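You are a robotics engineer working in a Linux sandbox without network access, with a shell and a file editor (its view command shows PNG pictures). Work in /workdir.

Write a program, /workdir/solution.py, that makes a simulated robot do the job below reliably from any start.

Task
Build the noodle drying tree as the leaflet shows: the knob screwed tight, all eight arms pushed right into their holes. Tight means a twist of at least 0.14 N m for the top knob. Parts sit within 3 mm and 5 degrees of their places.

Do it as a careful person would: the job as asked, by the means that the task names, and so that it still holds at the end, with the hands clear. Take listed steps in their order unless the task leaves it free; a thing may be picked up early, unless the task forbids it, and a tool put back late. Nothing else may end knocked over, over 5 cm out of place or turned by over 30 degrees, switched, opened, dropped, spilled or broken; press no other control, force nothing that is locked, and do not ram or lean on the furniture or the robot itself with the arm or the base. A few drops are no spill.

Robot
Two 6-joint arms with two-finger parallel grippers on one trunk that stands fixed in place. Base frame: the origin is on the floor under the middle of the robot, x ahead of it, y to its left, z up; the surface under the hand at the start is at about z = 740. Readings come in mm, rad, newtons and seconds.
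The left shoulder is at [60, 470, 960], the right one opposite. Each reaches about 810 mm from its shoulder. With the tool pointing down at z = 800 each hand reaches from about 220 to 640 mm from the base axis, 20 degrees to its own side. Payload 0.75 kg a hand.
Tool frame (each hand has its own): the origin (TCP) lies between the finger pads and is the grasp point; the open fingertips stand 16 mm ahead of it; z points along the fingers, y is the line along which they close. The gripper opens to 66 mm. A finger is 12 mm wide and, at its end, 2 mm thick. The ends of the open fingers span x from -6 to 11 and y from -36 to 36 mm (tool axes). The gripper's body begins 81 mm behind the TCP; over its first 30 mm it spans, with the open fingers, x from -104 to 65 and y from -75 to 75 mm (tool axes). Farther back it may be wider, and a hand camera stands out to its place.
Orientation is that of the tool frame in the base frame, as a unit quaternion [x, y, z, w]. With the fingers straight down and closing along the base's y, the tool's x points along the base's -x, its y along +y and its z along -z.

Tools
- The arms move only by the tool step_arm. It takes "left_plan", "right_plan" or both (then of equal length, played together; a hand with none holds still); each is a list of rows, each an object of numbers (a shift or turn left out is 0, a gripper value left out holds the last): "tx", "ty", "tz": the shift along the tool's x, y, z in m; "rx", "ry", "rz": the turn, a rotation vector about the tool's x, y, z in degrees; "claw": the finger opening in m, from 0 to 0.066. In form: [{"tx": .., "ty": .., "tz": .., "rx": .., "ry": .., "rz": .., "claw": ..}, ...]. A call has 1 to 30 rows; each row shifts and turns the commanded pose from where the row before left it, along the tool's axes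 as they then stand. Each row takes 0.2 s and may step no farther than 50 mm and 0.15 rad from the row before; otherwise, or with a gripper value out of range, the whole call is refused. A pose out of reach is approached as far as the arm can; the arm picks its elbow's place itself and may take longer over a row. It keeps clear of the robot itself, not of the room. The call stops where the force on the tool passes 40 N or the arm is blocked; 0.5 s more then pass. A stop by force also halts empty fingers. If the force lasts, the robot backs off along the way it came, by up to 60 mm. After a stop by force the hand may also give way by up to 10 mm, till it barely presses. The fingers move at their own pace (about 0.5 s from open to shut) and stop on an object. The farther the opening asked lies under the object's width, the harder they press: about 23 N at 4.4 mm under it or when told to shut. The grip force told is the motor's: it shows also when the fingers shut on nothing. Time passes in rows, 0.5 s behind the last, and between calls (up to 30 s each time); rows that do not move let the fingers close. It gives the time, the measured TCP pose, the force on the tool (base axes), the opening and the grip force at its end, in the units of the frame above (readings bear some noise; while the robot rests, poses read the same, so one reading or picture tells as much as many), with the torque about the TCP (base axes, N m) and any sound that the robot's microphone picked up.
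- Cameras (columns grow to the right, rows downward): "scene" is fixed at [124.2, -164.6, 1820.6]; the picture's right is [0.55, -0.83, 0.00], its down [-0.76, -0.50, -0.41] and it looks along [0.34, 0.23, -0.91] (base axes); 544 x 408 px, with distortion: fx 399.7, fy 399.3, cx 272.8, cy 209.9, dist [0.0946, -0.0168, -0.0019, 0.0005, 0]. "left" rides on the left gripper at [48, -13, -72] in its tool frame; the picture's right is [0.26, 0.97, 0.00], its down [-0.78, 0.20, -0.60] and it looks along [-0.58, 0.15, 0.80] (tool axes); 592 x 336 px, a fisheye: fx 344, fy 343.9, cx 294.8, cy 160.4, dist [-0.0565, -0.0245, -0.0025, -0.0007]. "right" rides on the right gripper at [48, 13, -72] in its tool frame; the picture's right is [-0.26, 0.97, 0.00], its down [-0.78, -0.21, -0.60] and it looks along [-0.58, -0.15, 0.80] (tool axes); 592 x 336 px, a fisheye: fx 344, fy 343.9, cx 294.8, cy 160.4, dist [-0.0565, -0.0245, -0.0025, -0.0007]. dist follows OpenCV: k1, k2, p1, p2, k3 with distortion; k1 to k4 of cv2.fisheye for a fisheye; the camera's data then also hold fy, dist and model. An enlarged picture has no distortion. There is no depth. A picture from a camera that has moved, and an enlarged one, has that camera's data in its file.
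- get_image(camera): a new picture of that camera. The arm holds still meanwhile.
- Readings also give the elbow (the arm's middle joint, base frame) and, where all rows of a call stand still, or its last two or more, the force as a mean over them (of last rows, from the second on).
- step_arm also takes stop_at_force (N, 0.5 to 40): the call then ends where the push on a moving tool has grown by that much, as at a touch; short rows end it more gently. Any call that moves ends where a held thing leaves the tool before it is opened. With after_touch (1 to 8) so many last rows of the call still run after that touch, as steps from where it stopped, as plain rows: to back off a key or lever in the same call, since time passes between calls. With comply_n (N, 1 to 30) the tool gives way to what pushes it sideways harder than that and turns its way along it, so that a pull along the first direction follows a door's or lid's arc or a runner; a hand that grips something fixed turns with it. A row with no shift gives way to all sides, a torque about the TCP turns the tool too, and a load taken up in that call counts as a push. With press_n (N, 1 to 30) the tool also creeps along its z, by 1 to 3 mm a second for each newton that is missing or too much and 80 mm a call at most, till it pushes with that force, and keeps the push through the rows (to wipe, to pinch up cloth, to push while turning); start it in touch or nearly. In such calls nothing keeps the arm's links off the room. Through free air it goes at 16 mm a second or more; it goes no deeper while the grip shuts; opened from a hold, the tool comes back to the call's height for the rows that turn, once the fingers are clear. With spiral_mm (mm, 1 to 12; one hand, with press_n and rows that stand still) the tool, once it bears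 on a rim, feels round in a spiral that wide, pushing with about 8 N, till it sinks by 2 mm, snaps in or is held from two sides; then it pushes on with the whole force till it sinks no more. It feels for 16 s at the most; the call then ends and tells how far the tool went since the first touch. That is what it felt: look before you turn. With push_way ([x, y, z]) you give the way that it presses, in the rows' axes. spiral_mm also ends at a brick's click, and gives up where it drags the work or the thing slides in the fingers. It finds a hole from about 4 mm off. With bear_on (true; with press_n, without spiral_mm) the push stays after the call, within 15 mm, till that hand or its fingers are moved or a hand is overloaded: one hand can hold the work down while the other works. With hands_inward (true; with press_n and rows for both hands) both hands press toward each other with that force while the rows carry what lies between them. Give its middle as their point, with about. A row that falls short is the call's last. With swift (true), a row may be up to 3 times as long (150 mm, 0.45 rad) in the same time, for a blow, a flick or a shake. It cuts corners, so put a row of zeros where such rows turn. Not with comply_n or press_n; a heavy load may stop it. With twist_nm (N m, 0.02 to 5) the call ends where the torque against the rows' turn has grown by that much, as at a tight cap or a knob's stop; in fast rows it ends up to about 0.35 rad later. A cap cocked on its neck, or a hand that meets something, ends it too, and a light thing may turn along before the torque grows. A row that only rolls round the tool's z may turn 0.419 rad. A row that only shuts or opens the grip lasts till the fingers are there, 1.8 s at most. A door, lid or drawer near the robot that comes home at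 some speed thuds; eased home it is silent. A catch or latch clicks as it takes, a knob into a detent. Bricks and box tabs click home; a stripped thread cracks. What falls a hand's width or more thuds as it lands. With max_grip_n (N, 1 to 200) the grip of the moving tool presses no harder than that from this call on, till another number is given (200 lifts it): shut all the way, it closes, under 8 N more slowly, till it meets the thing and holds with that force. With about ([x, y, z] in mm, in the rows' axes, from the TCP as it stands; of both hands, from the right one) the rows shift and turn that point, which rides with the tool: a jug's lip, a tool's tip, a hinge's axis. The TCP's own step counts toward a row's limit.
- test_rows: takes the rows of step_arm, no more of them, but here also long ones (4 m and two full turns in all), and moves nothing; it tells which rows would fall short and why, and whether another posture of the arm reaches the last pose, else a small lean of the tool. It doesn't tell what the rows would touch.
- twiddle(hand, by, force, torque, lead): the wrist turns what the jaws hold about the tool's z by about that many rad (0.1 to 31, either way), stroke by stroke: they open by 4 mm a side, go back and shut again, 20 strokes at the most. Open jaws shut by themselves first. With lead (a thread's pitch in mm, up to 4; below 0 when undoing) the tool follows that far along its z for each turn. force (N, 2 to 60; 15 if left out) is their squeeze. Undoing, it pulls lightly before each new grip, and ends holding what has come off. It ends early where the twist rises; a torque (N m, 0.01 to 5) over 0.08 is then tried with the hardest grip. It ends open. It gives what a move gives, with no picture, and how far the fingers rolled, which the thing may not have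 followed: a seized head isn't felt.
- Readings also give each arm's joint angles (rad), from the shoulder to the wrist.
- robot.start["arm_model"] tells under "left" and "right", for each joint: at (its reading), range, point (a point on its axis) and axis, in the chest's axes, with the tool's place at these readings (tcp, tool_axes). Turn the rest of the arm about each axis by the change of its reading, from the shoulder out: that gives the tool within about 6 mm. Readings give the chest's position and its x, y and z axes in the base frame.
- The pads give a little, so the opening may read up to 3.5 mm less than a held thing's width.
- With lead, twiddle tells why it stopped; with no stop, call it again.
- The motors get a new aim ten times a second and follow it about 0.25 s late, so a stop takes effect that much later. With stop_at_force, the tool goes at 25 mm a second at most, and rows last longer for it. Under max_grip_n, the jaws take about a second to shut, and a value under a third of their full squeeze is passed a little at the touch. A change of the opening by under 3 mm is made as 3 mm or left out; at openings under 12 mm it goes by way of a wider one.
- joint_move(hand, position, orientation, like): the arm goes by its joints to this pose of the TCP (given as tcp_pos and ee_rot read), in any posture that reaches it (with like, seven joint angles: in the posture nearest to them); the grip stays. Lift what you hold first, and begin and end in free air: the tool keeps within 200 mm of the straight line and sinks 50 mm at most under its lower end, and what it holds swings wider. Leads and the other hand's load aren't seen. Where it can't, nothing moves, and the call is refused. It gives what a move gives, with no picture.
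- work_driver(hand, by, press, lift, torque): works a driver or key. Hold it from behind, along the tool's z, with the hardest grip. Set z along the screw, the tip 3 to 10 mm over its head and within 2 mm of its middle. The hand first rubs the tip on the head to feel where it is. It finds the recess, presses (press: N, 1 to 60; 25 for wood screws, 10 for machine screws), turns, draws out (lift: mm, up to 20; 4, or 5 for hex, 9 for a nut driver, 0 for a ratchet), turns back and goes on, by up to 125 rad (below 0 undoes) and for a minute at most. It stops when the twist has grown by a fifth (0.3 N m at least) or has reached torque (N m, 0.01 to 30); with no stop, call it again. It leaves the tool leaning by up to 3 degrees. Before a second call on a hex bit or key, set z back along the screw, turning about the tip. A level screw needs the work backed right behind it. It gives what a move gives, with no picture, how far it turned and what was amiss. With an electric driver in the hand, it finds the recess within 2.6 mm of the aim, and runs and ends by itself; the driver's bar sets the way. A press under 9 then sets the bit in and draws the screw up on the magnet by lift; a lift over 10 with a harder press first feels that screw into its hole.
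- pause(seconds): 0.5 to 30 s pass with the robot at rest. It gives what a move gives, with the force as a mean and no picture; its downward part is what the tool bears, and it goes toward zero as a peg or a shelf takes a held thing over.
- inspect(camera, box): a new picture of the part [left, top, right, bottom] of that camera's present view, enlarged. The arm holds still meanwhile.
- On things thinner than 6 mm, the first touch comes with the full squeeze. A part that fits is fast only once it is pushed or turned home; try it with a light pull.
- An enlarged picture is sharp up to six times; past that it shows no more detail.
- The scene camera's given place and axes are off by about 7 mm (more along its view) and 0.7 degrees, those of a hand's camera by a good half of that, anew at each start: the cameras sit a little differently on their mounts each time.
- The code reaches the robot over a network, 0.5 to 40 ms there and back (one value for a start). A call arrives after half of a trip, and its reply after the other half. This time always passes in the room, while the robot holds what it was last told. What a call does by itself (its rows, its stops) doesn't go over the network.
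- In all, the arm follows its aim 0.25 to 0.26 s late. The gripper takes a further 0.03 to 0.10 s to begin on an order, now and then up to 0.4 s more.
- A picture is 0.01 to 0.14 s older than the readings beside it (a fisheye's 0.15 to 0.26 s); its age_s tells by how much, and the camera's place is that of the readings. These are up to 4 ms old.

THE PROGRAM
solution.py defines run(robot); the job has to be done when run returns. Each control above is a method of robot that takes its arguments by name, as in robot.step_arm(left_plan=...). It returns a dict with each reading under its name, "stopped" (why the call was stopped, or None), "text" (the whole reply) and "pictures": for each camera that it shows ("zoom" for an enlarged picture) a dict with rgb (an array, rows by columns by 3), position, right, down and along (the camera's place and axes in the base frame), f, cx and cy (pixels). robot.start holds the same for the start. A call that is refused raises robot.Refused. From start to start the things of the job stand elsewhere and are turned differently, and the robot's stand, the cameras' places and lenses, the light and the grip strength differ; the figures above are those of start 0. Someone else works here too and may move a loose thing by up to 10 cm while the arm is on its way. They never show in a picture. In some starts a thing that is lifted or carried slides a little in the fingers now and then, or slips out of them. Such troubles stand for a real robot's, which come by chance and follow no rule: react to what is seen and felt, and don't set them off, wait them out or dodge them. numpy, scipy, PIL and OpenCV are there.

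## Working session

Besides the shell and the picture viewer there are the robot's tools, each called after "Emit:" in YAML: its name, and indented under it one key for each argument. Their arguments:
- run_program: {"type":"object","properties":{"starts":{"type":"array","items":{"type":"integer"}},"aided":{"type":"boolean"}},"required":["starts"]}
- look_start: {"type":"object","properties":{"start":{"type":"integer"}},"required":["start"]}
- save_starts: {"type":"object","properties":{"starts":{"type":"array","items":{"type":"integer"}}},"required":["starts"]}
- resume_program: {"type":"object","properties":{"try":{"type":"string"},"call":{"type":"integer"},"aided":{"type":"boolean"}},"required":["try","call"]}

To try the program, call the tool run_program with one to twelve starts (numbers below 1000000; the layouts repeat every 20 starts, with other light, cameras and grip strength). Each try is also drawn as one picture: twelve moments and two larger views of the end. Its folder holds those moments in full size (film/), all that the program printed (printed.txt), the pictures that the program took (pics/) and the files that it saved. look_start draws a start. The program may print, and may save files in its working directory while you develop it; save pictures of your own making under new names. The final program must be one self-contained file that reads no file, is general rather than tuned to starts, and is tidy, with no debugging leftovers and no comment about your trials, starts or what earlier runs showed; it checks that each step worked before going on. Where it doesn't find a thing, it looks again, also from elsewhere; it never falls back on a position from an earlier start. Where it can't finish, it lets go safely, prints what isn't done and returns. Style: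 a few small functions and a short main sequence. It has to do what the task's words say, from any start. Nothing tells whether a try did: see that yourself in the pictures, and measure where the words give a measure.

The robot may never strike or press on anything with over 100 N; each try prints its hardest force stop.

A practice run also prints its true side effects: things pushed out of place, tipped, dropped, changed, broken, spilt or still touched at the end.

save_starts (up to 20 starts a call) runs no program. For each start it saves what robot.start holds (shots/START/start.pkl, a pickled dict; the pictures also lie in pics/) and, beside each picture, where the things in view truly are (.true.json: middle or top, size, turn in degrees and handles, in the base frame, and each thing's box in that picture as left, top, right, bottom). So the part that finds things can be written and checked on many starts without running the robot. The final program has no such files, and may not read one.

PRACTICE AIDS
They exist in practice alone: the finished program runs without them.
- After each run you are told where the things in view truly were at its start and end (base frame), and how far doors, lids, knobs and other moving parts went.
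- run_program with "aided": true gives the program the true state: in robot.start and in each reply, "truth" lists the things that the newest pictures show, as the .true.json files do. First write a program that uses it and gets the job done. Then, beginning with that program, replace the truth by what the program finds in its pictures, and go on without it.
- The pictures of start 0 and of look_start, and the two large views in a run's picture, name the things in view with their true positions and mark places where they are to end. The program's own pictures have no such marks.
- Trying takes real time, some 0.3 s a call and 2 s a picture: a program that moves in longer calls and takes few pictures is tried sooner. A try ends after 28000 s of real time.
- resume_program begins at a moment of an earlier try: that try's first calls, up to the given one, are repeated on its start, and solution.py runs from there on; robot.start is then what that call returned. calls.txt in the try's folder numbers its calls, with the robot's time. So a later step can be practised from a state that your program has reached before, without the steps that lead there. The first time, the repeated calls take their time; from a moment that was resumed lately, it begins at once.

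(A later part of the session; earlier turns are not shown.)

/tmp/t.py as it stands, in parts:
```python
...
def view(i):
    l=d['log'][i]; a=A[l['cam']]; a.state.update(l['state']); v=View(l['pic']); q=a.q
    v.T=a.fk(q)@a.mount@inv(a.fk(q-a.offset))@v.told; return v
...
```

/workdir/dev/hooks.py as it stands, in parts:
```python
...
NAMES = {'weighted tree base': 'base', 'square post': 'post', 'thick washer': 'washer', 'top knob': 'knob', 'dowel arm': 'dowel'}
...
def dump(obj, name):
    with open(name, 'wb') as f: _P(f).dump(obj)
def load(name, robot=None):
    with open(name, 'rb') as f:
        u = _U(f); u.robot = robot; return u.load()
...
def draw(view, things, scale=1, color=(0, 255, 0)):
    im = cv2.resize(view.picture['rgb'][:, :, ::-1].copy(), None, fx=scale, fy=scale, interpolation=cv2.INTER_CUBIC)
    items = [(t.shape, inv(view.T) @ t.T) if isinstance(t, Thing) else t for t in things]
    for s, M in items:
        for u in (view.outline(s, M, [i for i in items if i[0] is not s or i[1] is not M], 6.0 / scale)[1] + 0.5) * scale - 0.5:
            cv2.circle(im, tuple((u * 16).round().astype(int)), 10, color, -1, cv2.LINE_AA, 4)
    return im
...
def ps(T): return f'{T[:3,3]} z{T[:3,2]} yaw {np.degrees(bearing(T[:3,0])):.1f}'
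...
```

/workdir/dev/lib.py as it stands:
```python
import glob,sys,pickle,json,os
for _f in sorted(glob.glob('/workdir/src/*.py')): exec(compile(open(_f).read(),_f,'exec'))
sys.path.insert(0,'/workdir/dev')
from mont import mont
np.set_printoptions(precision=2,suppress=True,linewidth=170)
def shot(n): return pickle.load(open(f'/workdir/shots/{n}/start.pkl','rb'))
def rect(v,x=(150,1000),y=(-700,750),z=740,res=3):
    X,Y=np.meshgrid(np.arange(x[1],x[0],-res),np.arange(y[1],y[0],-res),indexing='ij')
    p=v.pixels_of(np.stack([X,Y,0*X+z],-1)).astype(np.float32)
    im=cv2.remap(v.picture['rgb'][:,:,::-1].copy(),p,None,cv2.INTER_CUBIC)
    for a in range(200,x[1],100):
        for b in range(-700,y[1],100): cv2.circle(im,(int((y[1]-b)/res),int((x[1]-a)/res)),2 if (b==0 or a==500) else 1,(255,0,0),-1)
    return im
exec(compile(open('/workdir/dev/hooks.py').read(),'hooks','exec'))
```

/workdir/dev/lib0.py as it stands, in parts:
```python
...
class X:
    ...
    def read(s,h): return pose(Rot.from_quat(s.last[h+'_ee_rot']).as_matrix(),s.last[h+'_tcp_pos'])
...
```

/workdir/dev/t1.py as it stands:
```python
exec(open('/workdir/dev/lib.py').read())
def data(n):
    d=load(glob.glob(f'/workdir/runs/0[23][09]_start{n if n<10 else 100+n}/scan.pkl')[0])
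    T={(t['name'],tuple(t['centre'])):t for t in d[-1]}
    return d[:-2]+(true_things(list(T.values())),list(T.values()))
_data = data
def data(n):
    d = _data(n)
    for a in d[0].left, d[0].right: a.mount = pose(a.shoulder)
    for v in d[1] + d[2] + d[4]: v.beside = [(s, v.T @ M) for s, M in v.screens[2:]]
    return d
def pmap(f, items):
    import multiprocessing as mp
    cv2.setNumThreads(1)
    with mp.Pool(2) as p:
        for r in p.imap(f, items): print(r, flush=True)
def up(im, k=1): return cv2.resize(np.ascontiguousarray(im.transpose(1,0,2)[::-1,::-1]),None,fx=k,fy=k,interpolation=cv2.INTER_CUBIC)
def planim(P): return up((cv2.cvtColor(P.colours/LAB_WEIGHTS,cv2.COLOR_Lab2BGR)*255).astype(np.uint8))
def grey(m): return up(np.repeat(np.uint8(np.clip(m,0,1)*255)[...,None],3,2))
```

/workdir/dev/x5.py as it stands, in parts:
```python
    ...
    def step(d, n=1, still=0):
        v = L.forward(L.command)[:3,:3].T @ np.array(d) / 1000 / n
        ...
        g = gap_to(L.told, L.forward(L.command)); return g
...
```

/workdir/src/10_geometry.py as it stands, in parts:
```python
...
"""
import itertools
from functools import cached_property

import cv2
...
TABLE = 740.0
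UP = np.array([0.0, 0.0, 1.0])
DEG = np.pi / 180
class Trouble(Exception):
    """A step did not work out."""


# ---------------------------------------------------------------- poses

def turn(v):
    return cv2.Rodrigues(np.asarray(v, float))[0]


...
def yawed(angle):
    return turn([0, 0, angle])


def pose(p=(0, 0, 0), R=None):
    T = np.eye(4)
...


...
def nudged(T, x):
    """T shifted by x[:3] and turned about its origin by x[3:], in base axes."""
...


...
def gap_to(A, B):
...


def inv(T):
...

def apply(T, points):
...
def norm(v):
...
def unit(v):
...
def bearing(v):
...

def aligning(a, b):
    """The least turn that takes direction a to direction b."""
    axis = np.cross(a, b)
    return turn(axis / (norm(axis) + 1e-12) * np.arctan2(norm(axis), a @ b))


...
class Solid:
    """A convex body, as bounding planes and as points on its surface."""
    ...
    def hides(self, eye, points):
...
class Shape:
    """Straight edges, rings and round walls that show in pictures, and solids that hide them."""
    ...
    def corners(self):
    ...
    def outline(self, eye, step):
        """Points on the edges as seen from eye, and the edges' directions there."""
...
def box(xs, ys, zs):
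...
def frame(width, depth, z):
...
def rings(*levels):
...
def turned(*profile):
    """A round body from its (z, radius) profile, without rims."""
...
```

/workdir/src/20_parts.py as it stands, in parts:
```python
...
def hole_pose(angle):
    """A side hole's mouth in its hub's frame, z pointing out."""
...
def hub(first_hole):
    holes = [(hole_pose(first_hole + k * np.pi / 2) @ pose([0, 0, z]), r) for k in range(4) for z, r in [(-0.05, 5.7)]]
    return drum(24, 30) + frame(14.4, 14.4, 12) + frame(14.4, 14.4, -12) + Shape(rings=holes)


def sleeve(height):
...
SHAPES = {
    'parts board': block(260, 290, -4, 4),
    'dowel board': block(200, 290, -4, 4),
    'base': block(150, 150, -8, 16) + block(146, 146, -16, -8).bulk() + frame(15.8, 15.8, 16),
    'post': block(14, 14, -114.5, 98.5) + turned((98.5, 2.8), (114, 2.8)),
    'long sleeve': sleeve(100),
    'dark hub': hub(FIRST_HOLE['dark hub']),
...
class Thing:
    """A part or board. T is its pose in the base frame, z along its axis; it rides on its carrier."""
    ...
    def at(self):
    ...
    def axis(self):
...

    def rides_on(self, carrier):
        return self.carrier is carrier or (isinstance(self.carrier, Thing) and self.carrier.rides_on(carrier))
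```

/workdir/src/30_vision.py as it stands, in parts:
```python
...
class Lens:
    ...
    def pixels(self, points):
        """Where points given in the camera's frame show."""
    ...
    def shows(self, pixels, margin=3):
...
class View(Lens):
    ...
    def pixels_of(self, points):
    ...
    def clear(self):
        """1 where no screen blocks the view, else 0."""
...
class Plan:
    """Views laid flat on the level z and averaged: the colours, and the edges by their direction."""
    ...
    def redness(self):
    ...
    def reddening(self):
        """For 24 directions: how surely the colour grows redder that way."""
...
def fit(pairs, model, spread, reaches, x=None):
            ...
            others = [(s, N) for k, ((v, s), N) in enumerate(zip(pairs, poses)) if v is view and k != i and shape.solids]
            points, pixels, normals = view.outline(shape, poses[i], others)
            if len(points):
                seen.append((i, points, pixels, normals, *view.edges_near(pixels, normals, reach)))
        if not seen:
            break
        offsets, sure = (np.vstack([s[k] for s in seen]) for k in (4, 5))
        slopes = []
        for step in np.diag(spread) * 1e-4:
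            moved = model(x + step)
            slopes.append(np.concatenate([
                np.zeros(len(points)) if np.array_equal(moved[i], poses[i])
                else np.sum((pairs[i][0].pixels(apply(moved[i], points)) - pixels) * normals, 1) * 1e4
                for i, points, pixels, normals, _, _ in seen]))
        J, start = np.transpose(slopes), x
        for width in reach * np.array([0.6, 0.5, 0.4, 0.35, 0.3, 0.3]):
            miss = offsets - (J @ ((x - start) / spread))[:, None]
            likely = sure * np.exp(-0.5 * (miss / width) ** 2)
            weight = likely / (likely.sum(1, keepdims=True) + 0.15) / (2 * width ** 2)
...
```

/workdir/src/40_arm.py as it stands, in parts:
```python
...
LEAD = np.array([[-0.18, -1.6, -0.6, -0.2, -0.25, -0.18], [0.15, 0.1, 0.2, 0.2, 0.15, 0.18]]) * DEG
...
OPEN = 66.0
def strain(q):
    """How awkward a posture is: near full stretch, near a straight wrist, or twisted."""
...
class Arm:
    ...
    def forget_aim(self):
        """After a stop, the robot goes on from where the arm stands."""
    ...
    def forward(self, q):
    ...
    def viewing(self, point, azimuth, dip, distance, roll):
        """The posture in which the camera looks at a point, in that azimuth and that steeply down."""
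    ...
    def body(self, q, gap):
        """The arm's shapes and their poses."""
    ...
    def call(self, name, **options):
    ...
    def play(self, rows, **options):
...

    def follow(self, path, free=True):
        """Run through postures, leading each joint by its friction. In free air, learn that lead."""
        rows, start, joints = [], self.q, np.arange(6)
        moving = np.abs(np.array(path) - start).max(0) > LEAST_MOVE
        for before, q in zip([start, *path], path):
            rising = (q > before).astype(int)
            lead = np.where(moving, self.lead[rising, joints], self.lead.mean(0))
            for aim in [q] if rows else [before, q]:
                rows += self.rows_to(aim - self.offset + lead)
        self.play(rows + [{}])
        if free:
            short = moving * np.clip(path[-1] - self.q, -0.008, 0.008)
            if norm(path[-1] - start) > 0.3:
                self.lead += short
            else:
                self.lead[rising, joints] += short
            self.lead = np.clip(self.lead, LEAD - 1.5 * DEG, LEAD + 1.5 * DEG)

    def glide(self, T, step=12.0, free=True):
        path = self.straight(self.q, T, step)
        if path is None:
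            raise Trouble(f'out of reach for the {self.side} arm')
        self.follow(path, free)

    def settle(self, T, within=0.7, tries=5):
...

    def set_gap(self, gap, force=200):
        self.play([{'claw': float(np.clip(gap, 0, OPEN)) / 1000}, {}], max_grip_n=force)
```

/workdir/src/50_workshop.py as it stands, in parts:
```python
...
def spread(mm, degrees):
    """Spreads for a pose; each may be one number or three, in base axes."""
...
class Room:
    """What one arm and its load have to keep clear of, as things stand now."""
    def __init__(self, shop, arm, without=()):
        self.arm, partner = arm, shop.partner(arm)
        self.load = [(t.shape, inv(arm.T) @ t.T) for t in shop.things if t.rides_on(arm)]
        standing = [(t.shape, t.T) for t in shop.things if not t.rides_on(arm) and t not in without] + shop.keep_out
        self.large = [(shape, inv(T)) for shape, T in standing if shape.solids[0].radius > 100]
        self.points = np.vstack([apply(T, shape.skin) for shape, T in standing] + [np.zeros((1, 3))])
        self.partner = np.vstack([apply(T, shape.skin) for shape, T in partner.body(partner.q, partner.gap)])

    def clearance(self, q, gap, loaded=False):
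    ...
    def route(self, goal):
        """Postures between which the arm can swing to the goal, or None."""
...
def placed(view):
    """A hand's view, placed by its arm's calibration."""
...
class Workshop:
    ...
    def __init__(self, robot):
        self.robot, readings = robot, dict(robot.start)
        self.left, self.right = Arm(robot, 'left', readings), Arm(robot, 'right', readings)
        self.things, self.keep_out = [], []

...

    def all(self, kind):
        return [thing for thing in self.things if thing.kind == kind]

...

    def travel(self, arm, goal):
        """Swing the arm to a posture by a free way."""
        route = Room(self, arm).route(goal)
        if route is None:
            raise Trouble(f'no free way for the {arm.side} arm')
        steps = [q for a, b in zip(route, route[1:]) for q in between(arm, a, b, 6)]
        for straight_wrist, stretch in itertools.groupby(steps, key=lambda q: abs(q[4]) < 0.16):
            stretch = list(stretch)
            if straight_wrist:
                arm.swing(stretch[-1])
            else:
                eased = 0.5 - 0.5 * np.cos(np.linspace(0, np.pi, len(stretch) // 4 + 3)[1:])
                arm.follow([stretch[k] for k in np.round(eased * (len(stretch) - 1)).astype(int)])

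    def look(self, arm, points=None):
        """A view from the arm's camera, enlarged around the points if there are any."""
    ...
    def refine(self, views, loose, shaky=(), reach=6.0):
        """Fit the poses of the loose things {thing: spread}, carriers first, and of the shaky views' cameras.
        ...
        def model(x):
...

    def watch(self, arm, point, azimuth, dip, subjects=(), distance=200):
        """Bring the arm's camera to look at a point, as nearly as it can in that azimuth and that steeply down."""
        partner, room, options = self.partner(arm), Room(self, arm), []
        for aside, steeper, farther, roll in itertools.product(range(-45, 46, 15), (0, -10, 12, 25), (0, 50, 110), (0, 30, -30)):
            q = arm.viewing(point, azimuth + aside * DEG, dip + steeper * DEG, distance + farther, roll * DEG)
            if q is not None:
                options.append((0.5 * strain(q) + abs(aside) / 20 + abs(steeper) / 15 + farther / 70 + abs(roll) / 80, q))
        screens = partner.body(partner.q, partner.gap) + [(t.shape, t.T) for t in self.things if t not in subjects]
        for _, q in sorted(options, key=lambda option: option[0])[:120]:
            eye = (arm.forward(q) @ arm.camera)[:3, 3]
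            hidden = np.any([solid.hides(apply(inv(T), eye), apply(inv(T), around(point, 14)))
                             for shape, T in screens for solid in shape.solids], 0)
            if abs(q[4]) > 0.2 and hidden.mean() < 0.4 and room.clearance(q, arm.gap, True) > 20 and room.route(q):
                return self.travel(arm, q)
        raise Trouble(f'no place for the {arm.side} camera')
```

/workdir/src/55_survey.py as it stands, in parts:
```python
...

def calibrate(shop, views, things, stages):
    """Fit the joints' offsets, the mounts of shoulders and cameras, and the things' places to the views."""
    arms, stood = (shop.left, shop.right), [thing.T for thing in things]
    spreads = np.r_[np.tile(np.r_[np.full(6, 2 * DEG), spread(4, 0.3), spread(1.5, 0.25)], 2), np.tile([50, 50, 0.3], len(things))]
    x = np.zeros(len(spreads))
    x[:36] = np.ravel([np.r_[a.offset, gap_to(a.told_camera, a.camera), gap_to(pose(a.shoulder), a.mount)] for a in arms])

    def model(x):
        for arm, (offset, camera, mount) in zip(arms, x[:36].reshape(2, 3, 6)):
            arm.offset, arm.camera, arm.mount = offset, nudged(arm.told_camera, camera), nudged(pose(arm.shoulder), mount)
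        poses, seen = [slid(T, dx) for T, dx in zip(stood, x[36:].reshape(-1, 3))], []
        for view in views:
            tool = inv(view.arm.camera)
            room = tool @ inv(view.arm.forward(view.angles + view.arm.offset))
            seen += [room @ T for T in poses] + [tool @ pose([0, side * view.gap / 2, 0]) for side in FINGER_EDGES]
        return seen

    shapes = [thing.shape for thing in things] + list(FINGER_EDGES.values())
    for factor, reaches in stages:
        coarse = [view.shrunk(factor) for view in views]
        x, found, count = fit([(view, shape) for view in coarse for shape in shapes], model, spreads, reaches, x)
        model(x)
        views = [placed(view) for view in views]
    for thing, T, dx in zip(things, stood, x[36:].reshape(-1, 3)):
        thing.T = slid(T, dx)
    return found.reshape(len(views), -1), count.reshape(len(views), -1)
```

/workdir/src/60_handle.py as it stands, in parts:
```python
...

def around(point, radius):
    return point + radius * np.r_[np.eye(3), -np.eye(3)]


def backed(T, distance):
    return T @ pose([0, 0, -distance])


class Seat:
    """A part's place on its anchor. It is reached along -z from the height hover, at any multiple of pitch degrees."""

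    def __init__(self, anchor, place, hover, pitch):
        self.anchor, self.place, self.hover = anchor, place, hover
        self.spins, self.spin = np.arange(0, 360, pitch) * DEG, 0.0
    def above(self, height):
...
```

View /tmp/a.png

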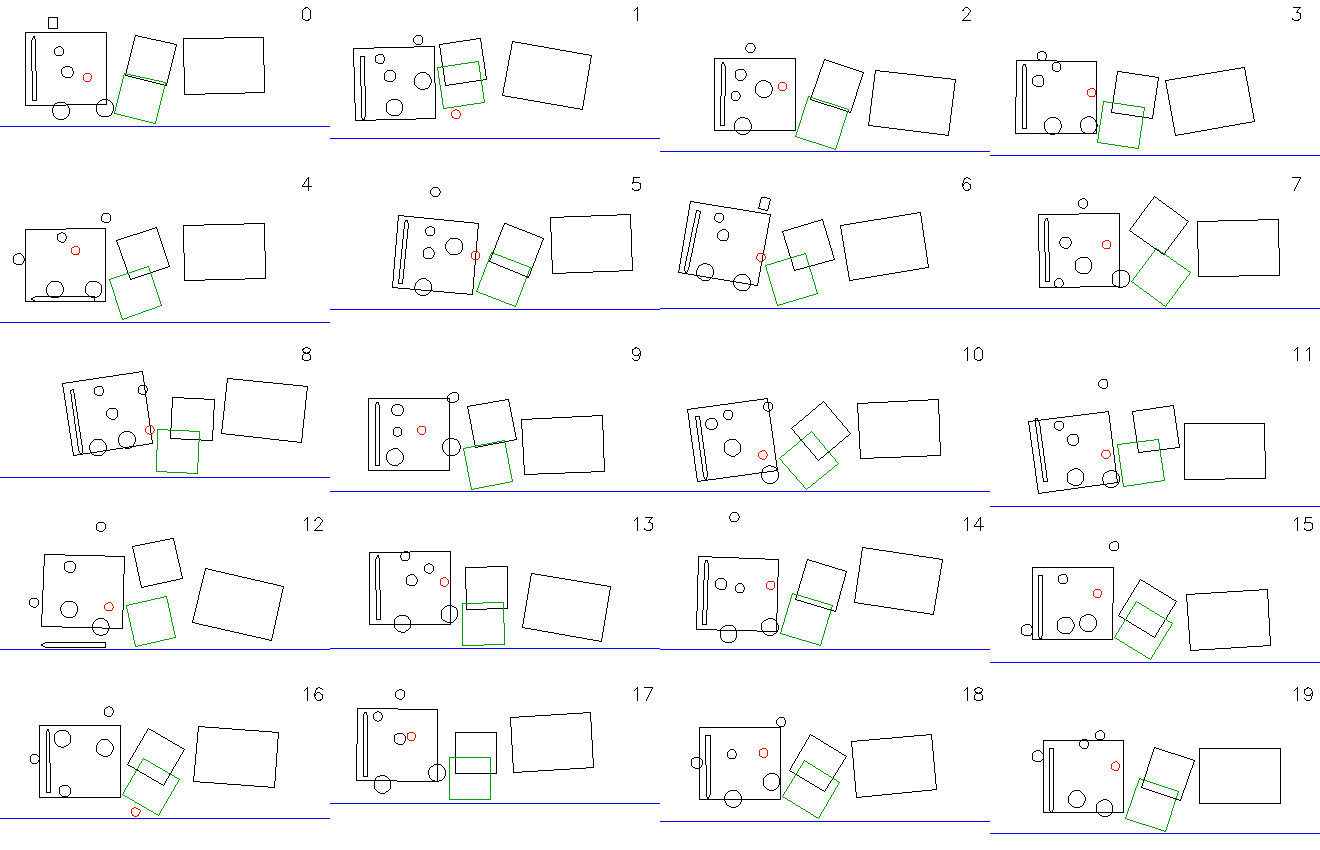

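```bash
cd /workdir; python3 - <<'E'
def sub(f,a,b,n=1):
    s=open(f).read(); assert s.count(a)>=1,(f,a); open(f,'w').write(s.replace(a,b) if n==0 else s.replace(a,b,n))
sub('src/10_geometry.py',"import itertools\n","import itertools\nfrom contextlib import suppress\n")
sub('src/10_geometry.py','''def aligning(a, b):''','''def around(point, radius):
    return point + radius * np.r_[np.eye(3), -np.eye(3)]


def backed(T, distance):
    return T @ pose([0, 0, -distance])


def level_span(a, b):
    return norm((a - b)[..., :2])


def aligning(a, b):''')
f='src/20_parts.py'
sub(f,"    'long sleeve': sleeve(100),","    'stud': turned((98.5, 2.8), (114, 2.8)) + rings((114, 2.8)),\n    'long sleeve': sleeve(100),")
sub(f,"    holes = [(hole_pose(first_hole + k * np.pi / 2) @ pose([0, 0, z]), r) for k in range(4) for z, r in [(-0.05, 5.7)]]","    holes = [(backed(hole_pose(first_hole + k * np.pi / 2), 0.05), 5.7) for k in range(4)]")
sub(f,'''    def rides_on(self, carrier):''','''    def level_out(self, within=np.pi):
        """Take the axis to be upright or level, if it is that nearly so."""
        for exact in (np.sign(self.axis[2]) * UP if abs(self.axis[2]) > 0.7 else unit(self.axis * [1, 1, 0]),):
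            if exact @ self.axis > np.cos(within):
                self.T = pose(self.at, aligning(self.axis, exact) @ self.T[:3, :3])

    def rides_on(self, carrier):''')
sub(f,'''        for exact in (np.sign(self.axis[2]) * UP if abs(self.axis[2]) > 0.7 else unit(self.axis * [1, 1, 0]),):
            if exact @ self.axis > np.cos(within):
                self.T = pose(self.at, aligning(self.axis, exact) @ self.T[:3, :3])
''','''        exact = unit(self.axis * (UP if abs(self.axis[2]) > 0.7 else 1 - UP))
        if exact @ self.axis > np.cos(within):
            self.T = pose(self.at, aligning(self.axis, exact) @ self.T[:3, :3])
''')
f='src/30_vision.py'
sub(f,'''        for step in np.diag(spread) * 1e-4:
            moved = model(x + step)
''','''        for step in np.diag(spread) * 1e-4:
            moved = model(x + step) if step.max() > 1e-9 else poses
''')
f='src/40_arm.py'
sub(f,'''    def follow(self, path, free=True):
        """Run through postures, leading each joint by its friction. In free air, learn that lead."""''','''    def follow(self, path, learn=1.0):
        """Run through postures, leading each joint by its friction. In free air, learn that lead from the miss."""''')
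sub(f,'''        if free:
            short = moving * np.clip(path[-1] - self.q, -0.008, 0.008)
            if norm(path[-1] - start) > 0.3:
                self.lead += short
            else:
                self.lead[rising, joints] += short
            self.lead = np.clip(self.lead, LEAD - 1.5 * DEG, LEAD + 1.5 * DEG)

    def glide(self, T, step=12.0, free=True):''','''        short = learn * moving * np.clip(path[-1] - self.q, -0.008, 0.008)
        if norm(path[-1] - start) > 0.3:
            self.lead += short
        else:
            self.lead[rising, joints] += short
        self.lead = np.clip(self.lead, LEAD - 1.5 * DEG, LEAD + 1.5 * DEG)

    def glide(self, T, step=12.0, learn=1.0):''')
sub(f,'''        self.follow(path, free)
''','''        self.follow(path, learn)

    def creep(self, T, step=2.5):
        """Run up to T in short glides, each making up for the miss of the one before."""
        start, gap = self.T, gap_to(self.T, T)
        count = int(norm(gap[:3]) / step) + 1
        for k in range(1, count + 1):
            self.glide(nudged(start, gap * k / count), 1.0, 0.6)
''')
sub(f,'''    def set_gap(self, gap, force=200):
        self.play([{'claw': float(np.clip(gap, 0, OPEN)) / 1000}, {}], max_grip_n=force)''','''    def roll(self, to, step=0.4, **options):
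        """Turn the last joint alone. Returns why it was stopped, if it was."""
        count = int(abs(to - self.command[5]) / step) + 1
        rows = [{'rz': float((self.command[5] - to) / count / DEG)}] * count
        stopped = self.call('step_arm', **{f'{self.side}_plan': rows}, **options)['stopped']
        self.command = np.r_[self.command[:5], to]
        if stopped:
            self.forget_aim()
        return stopped

    def set_gap(self, gap):
        self.play([{'claw': float(np.clip(gap, 0, OPEN)) / 1000}, {}])''')
f='src/50_workshop.py'
sub(f,"self.things, self.keep_out = [], []","self.things, self.keep_out, self.table_edge = [], [], 0.0")
sub(f,'''    def all(self, kind):''','''    def nearest_first(self, point):
        return sorted((self.left, self.right), key=lambda arm: norm(arm.shoulder - point))

    def all(self, kind):''')
sub(f,'''    def travel(self, arm, goal):''','''    def loose(self):
        return [thing for thing in self.things if thing.carrier is None]

    def room_at(self, points, things):
        """How far points on the table are from its near edge, from the zones to keep out of and from these things."""
        shapes = [(thing.shape, thing.T) for thing in things] + self.keep_out
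        sides = [ConvexHull(apply(T, shape.corners)[:, :2]).equations for shape, T in shapes]
        return np.min([points[..., 0] - self.table_edge] + [(points[..., :2] @ s[:, :2].T + s[:, 2]).max(-1) for s in sides], 0)

    def park(self, arm):
        rest = np.array([-0.7 * arm.sign, -0.5, 2.2, 0.0, 1.2, 0.0])
        if np.abs(arm.q - rest).max() > 0.2:
            self.travel(arm, rest)

    def travel(self, arm, goal):''')
s=open(f).read(); i=s.index("    def watch(")
s=s[:i]+'''    def watch(self, arm, point, azimuth, dip, distance, subjects=(), unlike=()):
        """Bring the arm's camera to look at a point, as nearly as it can in that azimuth and that steeply down.

        The azimuth counts from the shoulder's bearing, inward. The direction differs from those of the views unlike.
        """
        partner, room, options = self.partner(arm), Room(self, arm), []
        for aside, steeper, farther, roll in itertools.product(range(-75, 76, 15), (0, -10, -22, 12, 25), (0, 50, 110), (0, 30, -30)):
            heading = bearing(point - arm.shoulder) - arm.sign * (azimuth + aside) * DEG
            q = arm.viewing(point, heading, (dip + steeper) * DEG, distance + farther, roll * DEG)
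            if q is not None and abs(q[4]) > 0.2:
                options.append((0.5 * strain(q) + abs(aside) / 20 + abs(steeper) / 15 + farther / 70 + abs(roll) / 80, q))
        screens = partner.body(partner.q, partner.gap) + [(t.shape, t.T) for t in self.things if t not in subjects]
        for _, q in sorted(options, key=lambda option: option[0]):
            eye = (arm.forward(q) @ arm.camera)[:3, 3]
            alike = any(abs(unit(eye - point) @ unit(view.T[:3, 3] - point)) > 0.75 for view in unlike)
            hidden = np.any([solid.hides(apply(inv(T), eye), apply(inv(T), around(point, 14)))
                             for shape, T in screens for solid in shape.solids], 0)
            if not alike and hidden.mean() < 0.4 and room.clearance(q, arm.gap, True) > 20 and room.route(q):
                return self.travel(arm, q)
        raise Trouble(f'no place for the {arm.side} camera')
'''
open(f,'w').write(s)
E
git init -q 2>/dev/null; cat > .gitignore <<'E'
runs
shots
pics
start0
E
git add -A >/dev/null; git -c user.name=a -c user.email=a@b commit -qm wip; sed -n 1,30p src/55_survey.py | head -5
```

```text
# ---------------------------------------------------------------- the survey

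def spot_slab(views, kind, tint, low, high, yaws):bash: git: command not found
bash: git: command not found
```

```bash
cd /workdir; mkdir -p bak; cp -r src bak/src1; python3 - <<'E'
s=open('src/55_survey.py').read()
cal=s[s.index('def calibrate'):].replace("    return found.reshape(len(views), -1), count.reshape(len(views), -1)\n","    return np.average(found, weights=count + 1e-6)\n").replace('''things' places to the views."""''','''things' places to the views.

    Returns the share of the outlines that found an edge.
    """''')
import os; os.remove('src/55_survey.py'); os.remove('src/57_search.py')
open('src/55_search.py','w').write('''

# ---------------------------------------------------------------- looking for things

FLIP = pose(R=turn([np.pi, 0, 0]))
LYING = turn([0, np.pi / 2, 0])
KIT = {'post': 1, 'red hub': 1, 'dark hub': 1, 'long sleeve': 1, 'washer': 1, 'short sleeve': 1, 'knob': 1, 'dowel': 8}
TINTS = {'parts board': -1, 'dowel board': -1, 'base': 1}
REDNESS = {'red hub': (0.55, 2), 'dark hub': (0.1, 0.55), 'knob': (0.15, 0.6), 'washer': (-0.1, 0.5)}


def spot_slab(views, kind, low, high, yaws):
    """The pose of a board or the base, found by its being bluer or redder than the table."""
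    width, depth, height = np.ptp(SHAPES[kind].solids[0].corners, axis=0)
    plan = Plan(views, low, high, TABLE + height, 6)
    edges, (points, ways), options = TINTS[kind] * plan.reddening(), frame(width, depth, 0).outline(UP, 6), []
    for R in map(yawed, yaws):
        scores = plan.scores(edges, points @ R.T, ways @ R.T)
        options.append((scores.max(), R, plan.points.reshape(-1, 3)[scores.argmax()]))
    _, R, (x, y, _) = max(options, key=lambda option: option[0])
    return pose([x, y, TABLE - SHAPES[kind].corners[:, 2].min()], R)


def ways_to_rest(kind):
    """A part's axes at rest, the height of what it rests on, and the yaws in degrees that differ from above."""
    if kind in ('post', 'dowel'):
        return [(LYING, height, range(0, 180, 4)) for height in (4, 18)]
    return [(np.eye(3), 4, range(0, 90, 15) if 'hub' in kind else [0])] + [(LYING, 4, range(0, 180, 12))] * (kind != 'washer')


def from_above(shape, R):
    eye = 400 * R[2]
    points, ways = shape.outline(eye, 3)
    seen = ~np.any([solid.hides(eye, points) for solid in shape.solids], 0)
    return points[seen] @ R.T, ways[seen] @ R.T


def guesses(shop, views, kind, centre):
    """Poses at which a part's outline shows all round from above, and its colour too."""
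    known = [(t.shape, t.T) for t in shop.things if 'board' not in t.kind] + shop.keep_out
    for R, height, yaws in ways_to_rest(kind):
        points, ways = from_above(SHAPES[kind], R)
        z = TABLE + height - (SHAPES[kind].corners @ R[2]).min()
        plan = Plan(views, centre - 290, centre + 290, z + np.median(points[:, 2]), 2.5, known)
        (least, most), redness = REDNESS.get(kind, (0.0, 0.6)), cv2.blur(plan.redness(), (5, 5))
        sides = [np.cos(bearing((points / np.ptp(points, axis=0).clip(1)).T) - k * np.pi / 2) > 0.7 for k in range(4)]
        scores = np.array([np.prod([plan.scores(plan.edges, points[s] @ Y.T, ways[s] @ Y.T) for s in sides], 0)
                           for Y in map(yawed, np.radians(yaws))]) * (redness > least) * (redness < most)
        for _ in range(3):
            k, row, column = np.unravel_index(scores.argmax(), scores.shape)
            if scores.max() > 0.1 ** 4:
                yield pose([*plan.points[row, column, :2], z], yawed(yaws[k] * DEG) @ R)
            scores[:, norm(plan.points - plan.points[row, column]) < 25] = 0


def best_views(views, point):
    def merit(view):
        pixel = view.pixels_of(point)
        return (view.shows(pixel, 20) and view.clear[int(pixel[1]), int(pixel[0])]) / norm(point - view.T[:3, 3])
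    return [view for view in sorted(views, key=merit, reverse=True)[:6] if merit(view)]


def spot(shop, views, kind, centre):
    """The part of that kind which the views bear out best, or None."""
    options = [(0.45, None)]
    for T in guesses(shop, views, kind, centre):
        near = best_views(views, T[:3, 3])
        for part in [Thing(kind, T), Thing(kind, T @ FLIP)][:(len(near) > 1) * (1 + (kind == 'knob'))]:
            options.append((shop.refine(near, {part: spread(4, [6, 6, 15])})[part], part))
    part = max(options, key=lambda option: option[0])[1]
    if part and kind == 'post':
        studs = [Thing('stud', T) for T in (part.T, backed(part.T, 16) @ FLIP)]
        shown = [shop.refine(views, {stud: spread(1, 0)}, reach=3)[stud] for stud in studs]
        part.T = part.T if shown[0] > shown[1] else backed(part.T, 16) @ FLIP
    return part


def confirm(shop, views, thing, reach=6.0):
    """Refine the pose of a thing that lies still, if the views show it there."""
    T = thing.T
    if shop.refine(views, {thing: spread([4, 4, 1.5], [1, 1, 5])}, reach=reach)[thing] < 0.33:
        thing.T = T
        return False
    thing.level_out(np.pi if thing.kind == 'knob' else 4 * DEG)
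    return True


def sweep(shop, centre):
    """Views of the table all round a point."""
    arm, views = shop.nearest_first(centre)[0], []
    shop.park(shop.partner(arm))
    for shift in (-130, -130), (100, -130), (200, 0), (100, 130), (-130, 130), (-50, 0):
        with suppress(Trouble):
            shop.watch(arm, np.r_[centre[:2] + shift, TABLE], 0, 65, 380, shop.things)
            views.append(shop.look(arm))
    return views


def take_stock(shop, views, centre):
    """Check the loose things that the views show, then look in them for the parts that are missing."""
    for thing in shop.loose():
        near = best_views(views, thing.at)
        if len(near) < 2 or confirm(shop, near, thing):
            continue
        if thing.kind in TINTS:
            T = thing.T
            thing.T = spot_slab(views, thing.kind, thing.at - 260, thing.at + 260, bearing(T[:3, 0]) + np.arange(-44, 45, 2) * DEG)
            thing.T = thing.T if confirm(shop, views, thing) else T
        else:
            shop.things.remove(thing)
    for kind, count in KIT.items():
        while len(shop.all(kind)) < count and (part := spot(shop, views, kind, centre)):
            part.level_out(np.pi if kind == 'knob' else 4 * DEG)
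            shop.things.append(part)


def hunt(shop, kind):
    """Search for a missing part: where one was last seen, then all over the table."""
    near = shop.table_edge + 150
    for centre in shop.last_seen + [(near, 0), (near, 320), (near, -320), (near + 220, 320), (near + 180, 0)]:
        take_stock(shop, sweep(shop, np.r_[centre[:2], TABLE]), np.r_[centre[:2], TABLE])
        if any(part.kind == kind for part in shop.loose()):
            return
    raise Missing(f'found no {kind} on the table')
''')
open('src/57_survey.py','w').write('''

# ---------------------------------------------------------------- the survey

# The left arm's views for the calibration; the right arm's are their mirror images. Per view: the point
# looked at, the azimuth from the shoulder's bearing, the dip, the distance and the roll (mm and degrees).
SCAN = ((450, 150, 40, 70, 450, 0), (450, 300, 20, 80, 350, 0), (600, 300, 20, 60, 400, 0), (450, 300, -20, 40, 450, -90),
        (500, 0, 0, 40, 450, -90), (500, 0, 40, 40, 450, -90), (450, 150, 40, 40, 400, 45), (450, 150, -40, 105, 300, 90))
# Rounds of the calibration, from coarse to fine: how far the pictures are shrunk, and the reaches in pixels.
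ROUNDS = [[(12, (6, 5, 4, 3)), (8, (5, 4, 3))], [(8, (6, 4, 3)), (5, (5, 4))], [(3, (6, 4, 3)), (2, (4, 3)), (1, (4, 3, 2))]]
ROBOT_PLATE = box((-200, 205), (-650, 650), (740, 835))
LEAFLET = Shape(solids=[Solid([(x, y, z) for x, z in ((0, 740), (155, 1010), (400, 740), (400, 1010)) for y in (-620, 0)])])


def scan(shop, arm):
    shop.park(shop.partner(arm))
    for x, y, aside, dip, distance, roll in SCAN:
        point = np.array([x, arm.sign * y, TABLE])
        heading = bearing(point - arm.shoulder) + arm.sign * aside * DEG
        shop.travel(arm, arm.viewing(point, heading, dip * DEG, distance, arm.sign * roll * DEG))
        yield shop.look(arm)


'''+cal+'''

def table_edge(views, base):
    plan = Plan(views, (130, -400), (base.at[0] - 110, 400), TABLE, 4)
    return plan.points[0, np.argmax(plan.edges[0].mean(0) * plan.reddening()[0].mean(0)), 0]


def survey(shop):
    """Calibrate the arms on the boards and the base, then find the parts."""
    shop.things = []
    shop.keep_out = [(box((150, 1100), (-600, 750), (740, 870)) + box((600, 1100), (-600, 750), (870, 1020)), np.eye(4))]
    left, right = list(scan(shop, shop.left)), list(scan(shop, shop.right))
    slant, square = np.arange(-30, 31, 3) * DEG, np.arange(0, 90, 3) * DEG
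    for stages in ROUNDS:
        shop.things = [Thing(kind, spot_slab(views, kind, (200, y0), (800, y1), yaws)) for kind, views, y0, y1, yaws in (
            ('parts board', left, -50, 650, slant), ('dowel board', right, -600, 100, slant), ('base', left + right, -300, 300, square))]
        found = calibrate(shop, left + right, shop.things, stages)
    if found < 0.5:
        raise Trouble('the calibration does not fit the pictures')
    shop.table_edge, rack = table_edge(left + right, shop['base']), shop['dowel board'].T
    shop.keep_out = [(ROBOT_PLATE, np.eye(4)), (LEAFLET, pose([rack[0, 3] + 120, 0, 0]))]
    shop.things += [Thing('dowel', rack @ pose([0, y, 18.5], LYING)) for y in np.arange(-122.5, 123, 35)]
    centre = shop['parts board'].at + [45, 0, 0]
    take_stock(shop, left + right + sweep(shop, centre), centre)
''')
def sub(f,a,b,n=1):
    s=open(f).read(); assert s.count(a)>=1,(f,a); open(f,'w').write(s.replace(a,b) if n==0 else s.replace(a,b,n))
sub('src/10_geometry.py','''    """A step did not work out."""
''','''    """A step did not work out."""


class Missing(Exception):
    """Something cannot be done, however often it is tried."""
''')
sub('src/50_workshop.py',"self.things, self.keep_out, self.table_edge = [], [], 0.0","self.things, self.keep_out, self.last_seen, self.table_edge = [], [], [], 0.0")
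sub('src/50_workshop.py',"self.large = [(shape, inv(T)) for shape, T in standing if shape.solids[0].radius > 100]","self.large = [(shape, inv(T)) for shape, T in standing if shape.solids[0].radius > 100]")
E
sed -i 's/Missing/Hopeless/' src/*.py
cat > dev/t6.py <<'E'
import os; os.environ['OPENBLAS_NUM_THREADS']='1'
exec(open('/workdir/dev/t1.py').read())
def one(n):
    global scan, sweep
    shop,views,extra,scene,sw,th,raw=data(n); t0=time.time(); out=f'{n}'
    shop.last_seen=[]
    scan=lambda shop,arm: views[:8] if arm is shop.left else views[8:]
    sweep=lambda shop,c: [placed(v) for v in sw]
    survey(shop)
    B=shop['parts board']; Bt=[t for t in th if t.kind=='parts board'][0]; G=B.T@inv(Bt.T)
    for kind in list(KIT)[:-1]:
        if not shop.all(kind): out+=' | MISSING'; continue
        t=shop[kind]
        u=[u for u in th if u.kind==kind][0]; d=norm((apply(G,u.at)-t.at)[:2]); r=[r for r in raw if NAMES.get(r['name'],r['name'])==kind][0]
        out+=f" | {d:.0f} {t.at[2]-np.mean(r['foot_top_z']):.1f} {np.degrees(np.arccos(t.axis[2])):.0f}/{r['tilt']}"+('X' if kind=='post' and t.axis[0]<0 else '')
    out+=f" dz {np.array([t.at[2]-762.5 for t in shop.all('dowel')]).mean():.1f} n={len(shop.all('dowel'))} edge {shop.table_edge}"
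    dump((shop,views,extra,scene,sw,th,raw),f'/tmp/sur{n}.pkl')
    return out+f' t={time.time()-t0:.0f}'
if __name__=='__main__': pmap(one,[int(a) for a in sys.argv[1:]] or range(20))
E
python3 dev/t6.py
```

```text
0 | 3 1.4 90/90X | 1 0.6 11/12 | 0 1.0 9/10 | 0 1.4 0/0 | 0 0.2 4/0 | 0 1.3 90/90 | 0 1.1 0/0 dz 0.8 n=8 edge 326.0 t=34
1 | 7 -0.3 90/90X | 1 -0.4 0/0 | 1 -0.3 0/0 | 0 0.8 0/0 | 1 -1.5 7/0 | 1 -0.1 nan/0 | 0 -1.4 0/90 dz 0.5 n=8 edge 282.0 t=33
2 | 187 -25.3 90/90 | 0 -0.7 0/0 | 0 -0.5 0/0 | 0 1.3 0/0 | 0 -0.5 0/0 | 1 0.7 0/0 | 0 1.1 0/0 dz 0.7 n=8 edge 234.0 t=32
3 | 1 0.7 90/90 | 1 -0.3 0/0 | 1 -0.1 0/0 | 0 1.6 0/0 | 1 0.7 0/0 | 0 0.9 0/0 | 1 0.7 0/0 dz -0.3 n=8 edge 222.0 t=32
4 | 42 1.7 90/90X | 0 -0.4 0/0 | 0 -0.7 0/0 | 0 1.6 0/0 | 0 1.1 0/0 | 1 0.6 0/0 | 0 1.5 0/0 dz 0.7 n=8 edge 230.0 t=32
5 | 4 0.6 90/90X | 1 -0.8 0/0 | 2 0.1 0/0 | 2 0.2 0/0 | 1 -0.3 0/0 | 2 0.7 0/0 | 2 1.2 0/0 dz 0.2 n=8 edge 278.0 t=33
6 | 4 -0.3 90/90X | 1 -0.9 0/0 | 1 -0.8 0/0 | 1 0.2 0/0 | 1 -1.6 5/0 | 3 -2.2 90/90 | 0 0.5 0/0 dz 1.3 n=8 edge 282.0 t=33
7 | 2 0.3 90/90X | 2 -0.7 16/15 | 2 -0.6 0/0 | 0 -0.2 nan/0 | 1 -0.5 0/0 | 2 1.1 0/0 | 1 0.4 0/0 dz 0.2 n=8 edge 282.0 t=33
8 | 1 -0.3 90/90 | 2 0.1 0/0 | 2 -0.4 0/0 | 1 0.5 0/0 | 1 -1.7 7/0 | 2 -1.4 0/0 | 3 1.2 0/0 dz -0.0 n=8 edge 286.0 t=34
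9 | 1 0.8 90/90 | 1 -0.2 15/14 | 0 -0.6 0/0 | 0 0.5 0/0 | 0 -0.1 0/0 | 1 0.4 17/18 | 1 0.9 0/0 dz -0.4 n=8 edge 234.0 t=33
10 | 1 0.4 90/90 | 1 0.4 12/11 | 1 0.0 0/0 | 1 1.3 0/0 | 1 0.3 0/0 | 2 -0.7 0/0 | 1 0.9 0/0 dz 0.8 n=8 edge 234.0 t=32
11 | 179 -24.1 90/90 | 2 0.2 0/0 | 2 -0.6 0/0 | 1 0.6 0/0 | 2 0.5 0/0 | 3 -0.4 0/0 | 2 0.6 0/0 dz 1.1 n=8 edge 182.0 t=32
12 | 1 0.9 90/90X | 1 -0.0 0/0 | 1 0.1 0/0 | 0 1.2 0/0 | 1 0.5 0/0 | 2 0.9 nan/0 | 2 0.8 0/0 dz 0.9 n=8 edge 278.0 t=32
13 | 6 -0.1 90/90X | 1 -0.1 0/0 | 1 0.4 0/0 | 2 2.1 nan/0 | 1 0.6 0/0 | 1 1.2 0/0 | 1 0.6 0/0 dz 0.7 n=8 edge 282.0 t=32
14 | 0 1.2 90/90X | 1 -0.3 0/0 | 1 0.5 10/11 | 1 1.0 0/0 | 1 0.8 0/0 | 2 1.7 0/0 | 1 1.0 0/0 dz 0.4 n=8 edge 278.0 t=32
15 | 20 0.6 90/90 | 1 -0.6 0/0 | 1 -0.0 0/0 | 1 1.1 0/0 | 1 1.2 12/12 | 2 0.8 0/0 | 1 1.0 0/0 dz 0.8 n=8 edge 226.0 t=32
16 | 7 1.0 90/90X | 0 0.4 0/0 | 0 0.9 0/0 | 0 1.2 0/0 | 0 0.3 0/0 | 1 0.7 0/0 | MISSING dz 0.4 n=8 edge 282.0 t=30
17 | 55 2.7 90/90 | 53 0.6 0/0 | 54 2.1 11/12 | 53 2.0 0/0 | MISSING | 54 1.7 0/0 | 53 1.6 0/0 dz 0.8 n=8 edge 334.0 t=32
18 | 5 1.6 90/90X | 1 -0.7 0/0 | 2 0.2 0/0 | 1 0.9 0/0 | 1 0.3 17/16 | 1 0.9 0/0 | 1 1.8 0/0 dz 0.3 n=8 edge 270.0 t=31
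19 | 28 0.8 90/90 | 0 -0.2 0/0 | 0 -0.6 0/0 | 0 0.6 0/0 | 0 0.3 0/0 | 1 -0.3 0/0 | 0 0.4 0/0 dz 0.6 n=8 edge 226.0 t=31/workdir/dev/t6.py:15: RuntimeWarning: invalid value encountered in arccos
  out+=f" | {d:.0f} {t.at[2]-np.mean(r['foot_top_z']):.1f} {np.degrees(np.arccos(t.axis[2])):.0f}/{r['tilt']}"+('X' if kind=='post' and t.axis[0]<0 else '')
/workdir/dev/t6.py:15: RuntimeWarning: invalid value encountered in arccos
  out+=f" | {d:.0f} {t.at[2]-np.mean(r['foot_top_z']):.1f} {np.degrees(np.arccos(t.axis[2])):.0f}/{r['tilt']}"+('X' if kind=='post' and t.axis[0]<0 else '')
```

```bash
cd /workdir; cat > /tmp/b.py <<'E'
import os; os.environ['OPENBLAS_NUM_THREADS']='1'
exec(open('/workdir/dev/t1.py').read())
shop,views,extra,scene,sw,th,raw=load('/tmp/sur17.pkl'); print(ps(shop['parts board'].T), ps([t for t in th if t.kind=='parts board'][0].T))
print(ps(spot_slab(views[:8],'parts board',(200,-50),(800,650),np.arange(-30,31,3)*DEG)))
ims=[draw(v,shop.things) for v in views[:3]+sw]
cv2.imwrite('/tmp/a.png',np.vstack([np.hstack(ims[i:i+3]) for i in (0,3,6)]))
for n in (1,16):
    shop,views,extra,scene,sw,th,raw=load(f'/tmp/sur{n}.pkl'); shop.things=[t for t in shop.things if t.kind!='knob']; vs=views+sw
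    u=[t for t in th if t.kind=='knob'][0]
    for T in guesses(shop,vs,'knob',shop['parts board'].at+[45,0,0]):
        near=best_views(vs,T[:3,3]); o=[]
        for p in Thing('knob',T),Thing('knob',T@FLIP): o.append('%.2f '%shop.refine(near,{p:spread(4,[6,6,15])})[p]+str(p.axis))
        print(n,T[:3,3]-u.at,len(near),o)
E
python3 /tmp/b.py
```

```text
[598.63 357.52 744.72] z[0. 0. 1.] yaw -0.5 [535. 360. 744.] z[0. 0. 1.] yaw 0.0
[596. 352. 744.] z[0. 0. 1.] yaw 3.0
1 [-2.91  4.5   4.5 ] 6 ['0.52 [0.26 0.13 0.96]', '0.48 [ 0.07 -0.01 -1.  ]']
1 [-115.41  489.5     4.5 ] 2 ['0.35 [-0.06  0.14  0.99]', '0.32 [ 0.14  0.08 -0.99]']
1 [362.09 354.5    4.5 ] 3 ['0.37 [ 0.07 -0.05  1.  ]', '0.32 [ 0.04  0.05 -1.  ]']
1 [-0.41  4.5   4.7 ] 6 ['0.52 [-0.77  0.6   0.23]', '0.46 [ 0.32 -0.95 -0.06]']
1 [-115.41  494.5     4.7 ] 2 ['0.36 [-0.07  0.95  0.29]', '0.32 [ 0.01 -0.99  0.13]']
1 [362.09 444.5    4.7 ] 3 ['0.34 [-0.93  0.37  0.06]', '0.36 [ 0.83 -0.54 -0.16]']
16 [-37.85 468.57   4.5 ] 2 ['0.35 [0.02 0.17 0.98]', '0.34 [-0.12  0.04 -0.99]']
16 [-37.85 426.07   4.5 ] 3 ['0.26 [0.06 0.03 1.  ]', '0.25 [-0.   -0.16 -0.99]']
16 [-35.35 401.07   4.5 ] 4 ['0.19 [ 0.03 -0.05  1.  ]', '0.23 [-0.09 -0.08 -0.99]']
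16 [-37.85 471.07   4.7 ] 2 ['0.31 [-0.18  0.98 -0.07]', '0.35 [ 0.22 -0.98  0.  ]']
16 [-35.35 428.57   4.7 ] 3 ['0.25 [-0.6   0.79  0.13]', '0.23 [ 0.63 -0.77 -0.11]']
16 [-37.85 403.57   4.7 ] 4 ['0.29 [0.34 0.88 0.34]', '0.32 [-0.69 -0.69 -0.22]']
```

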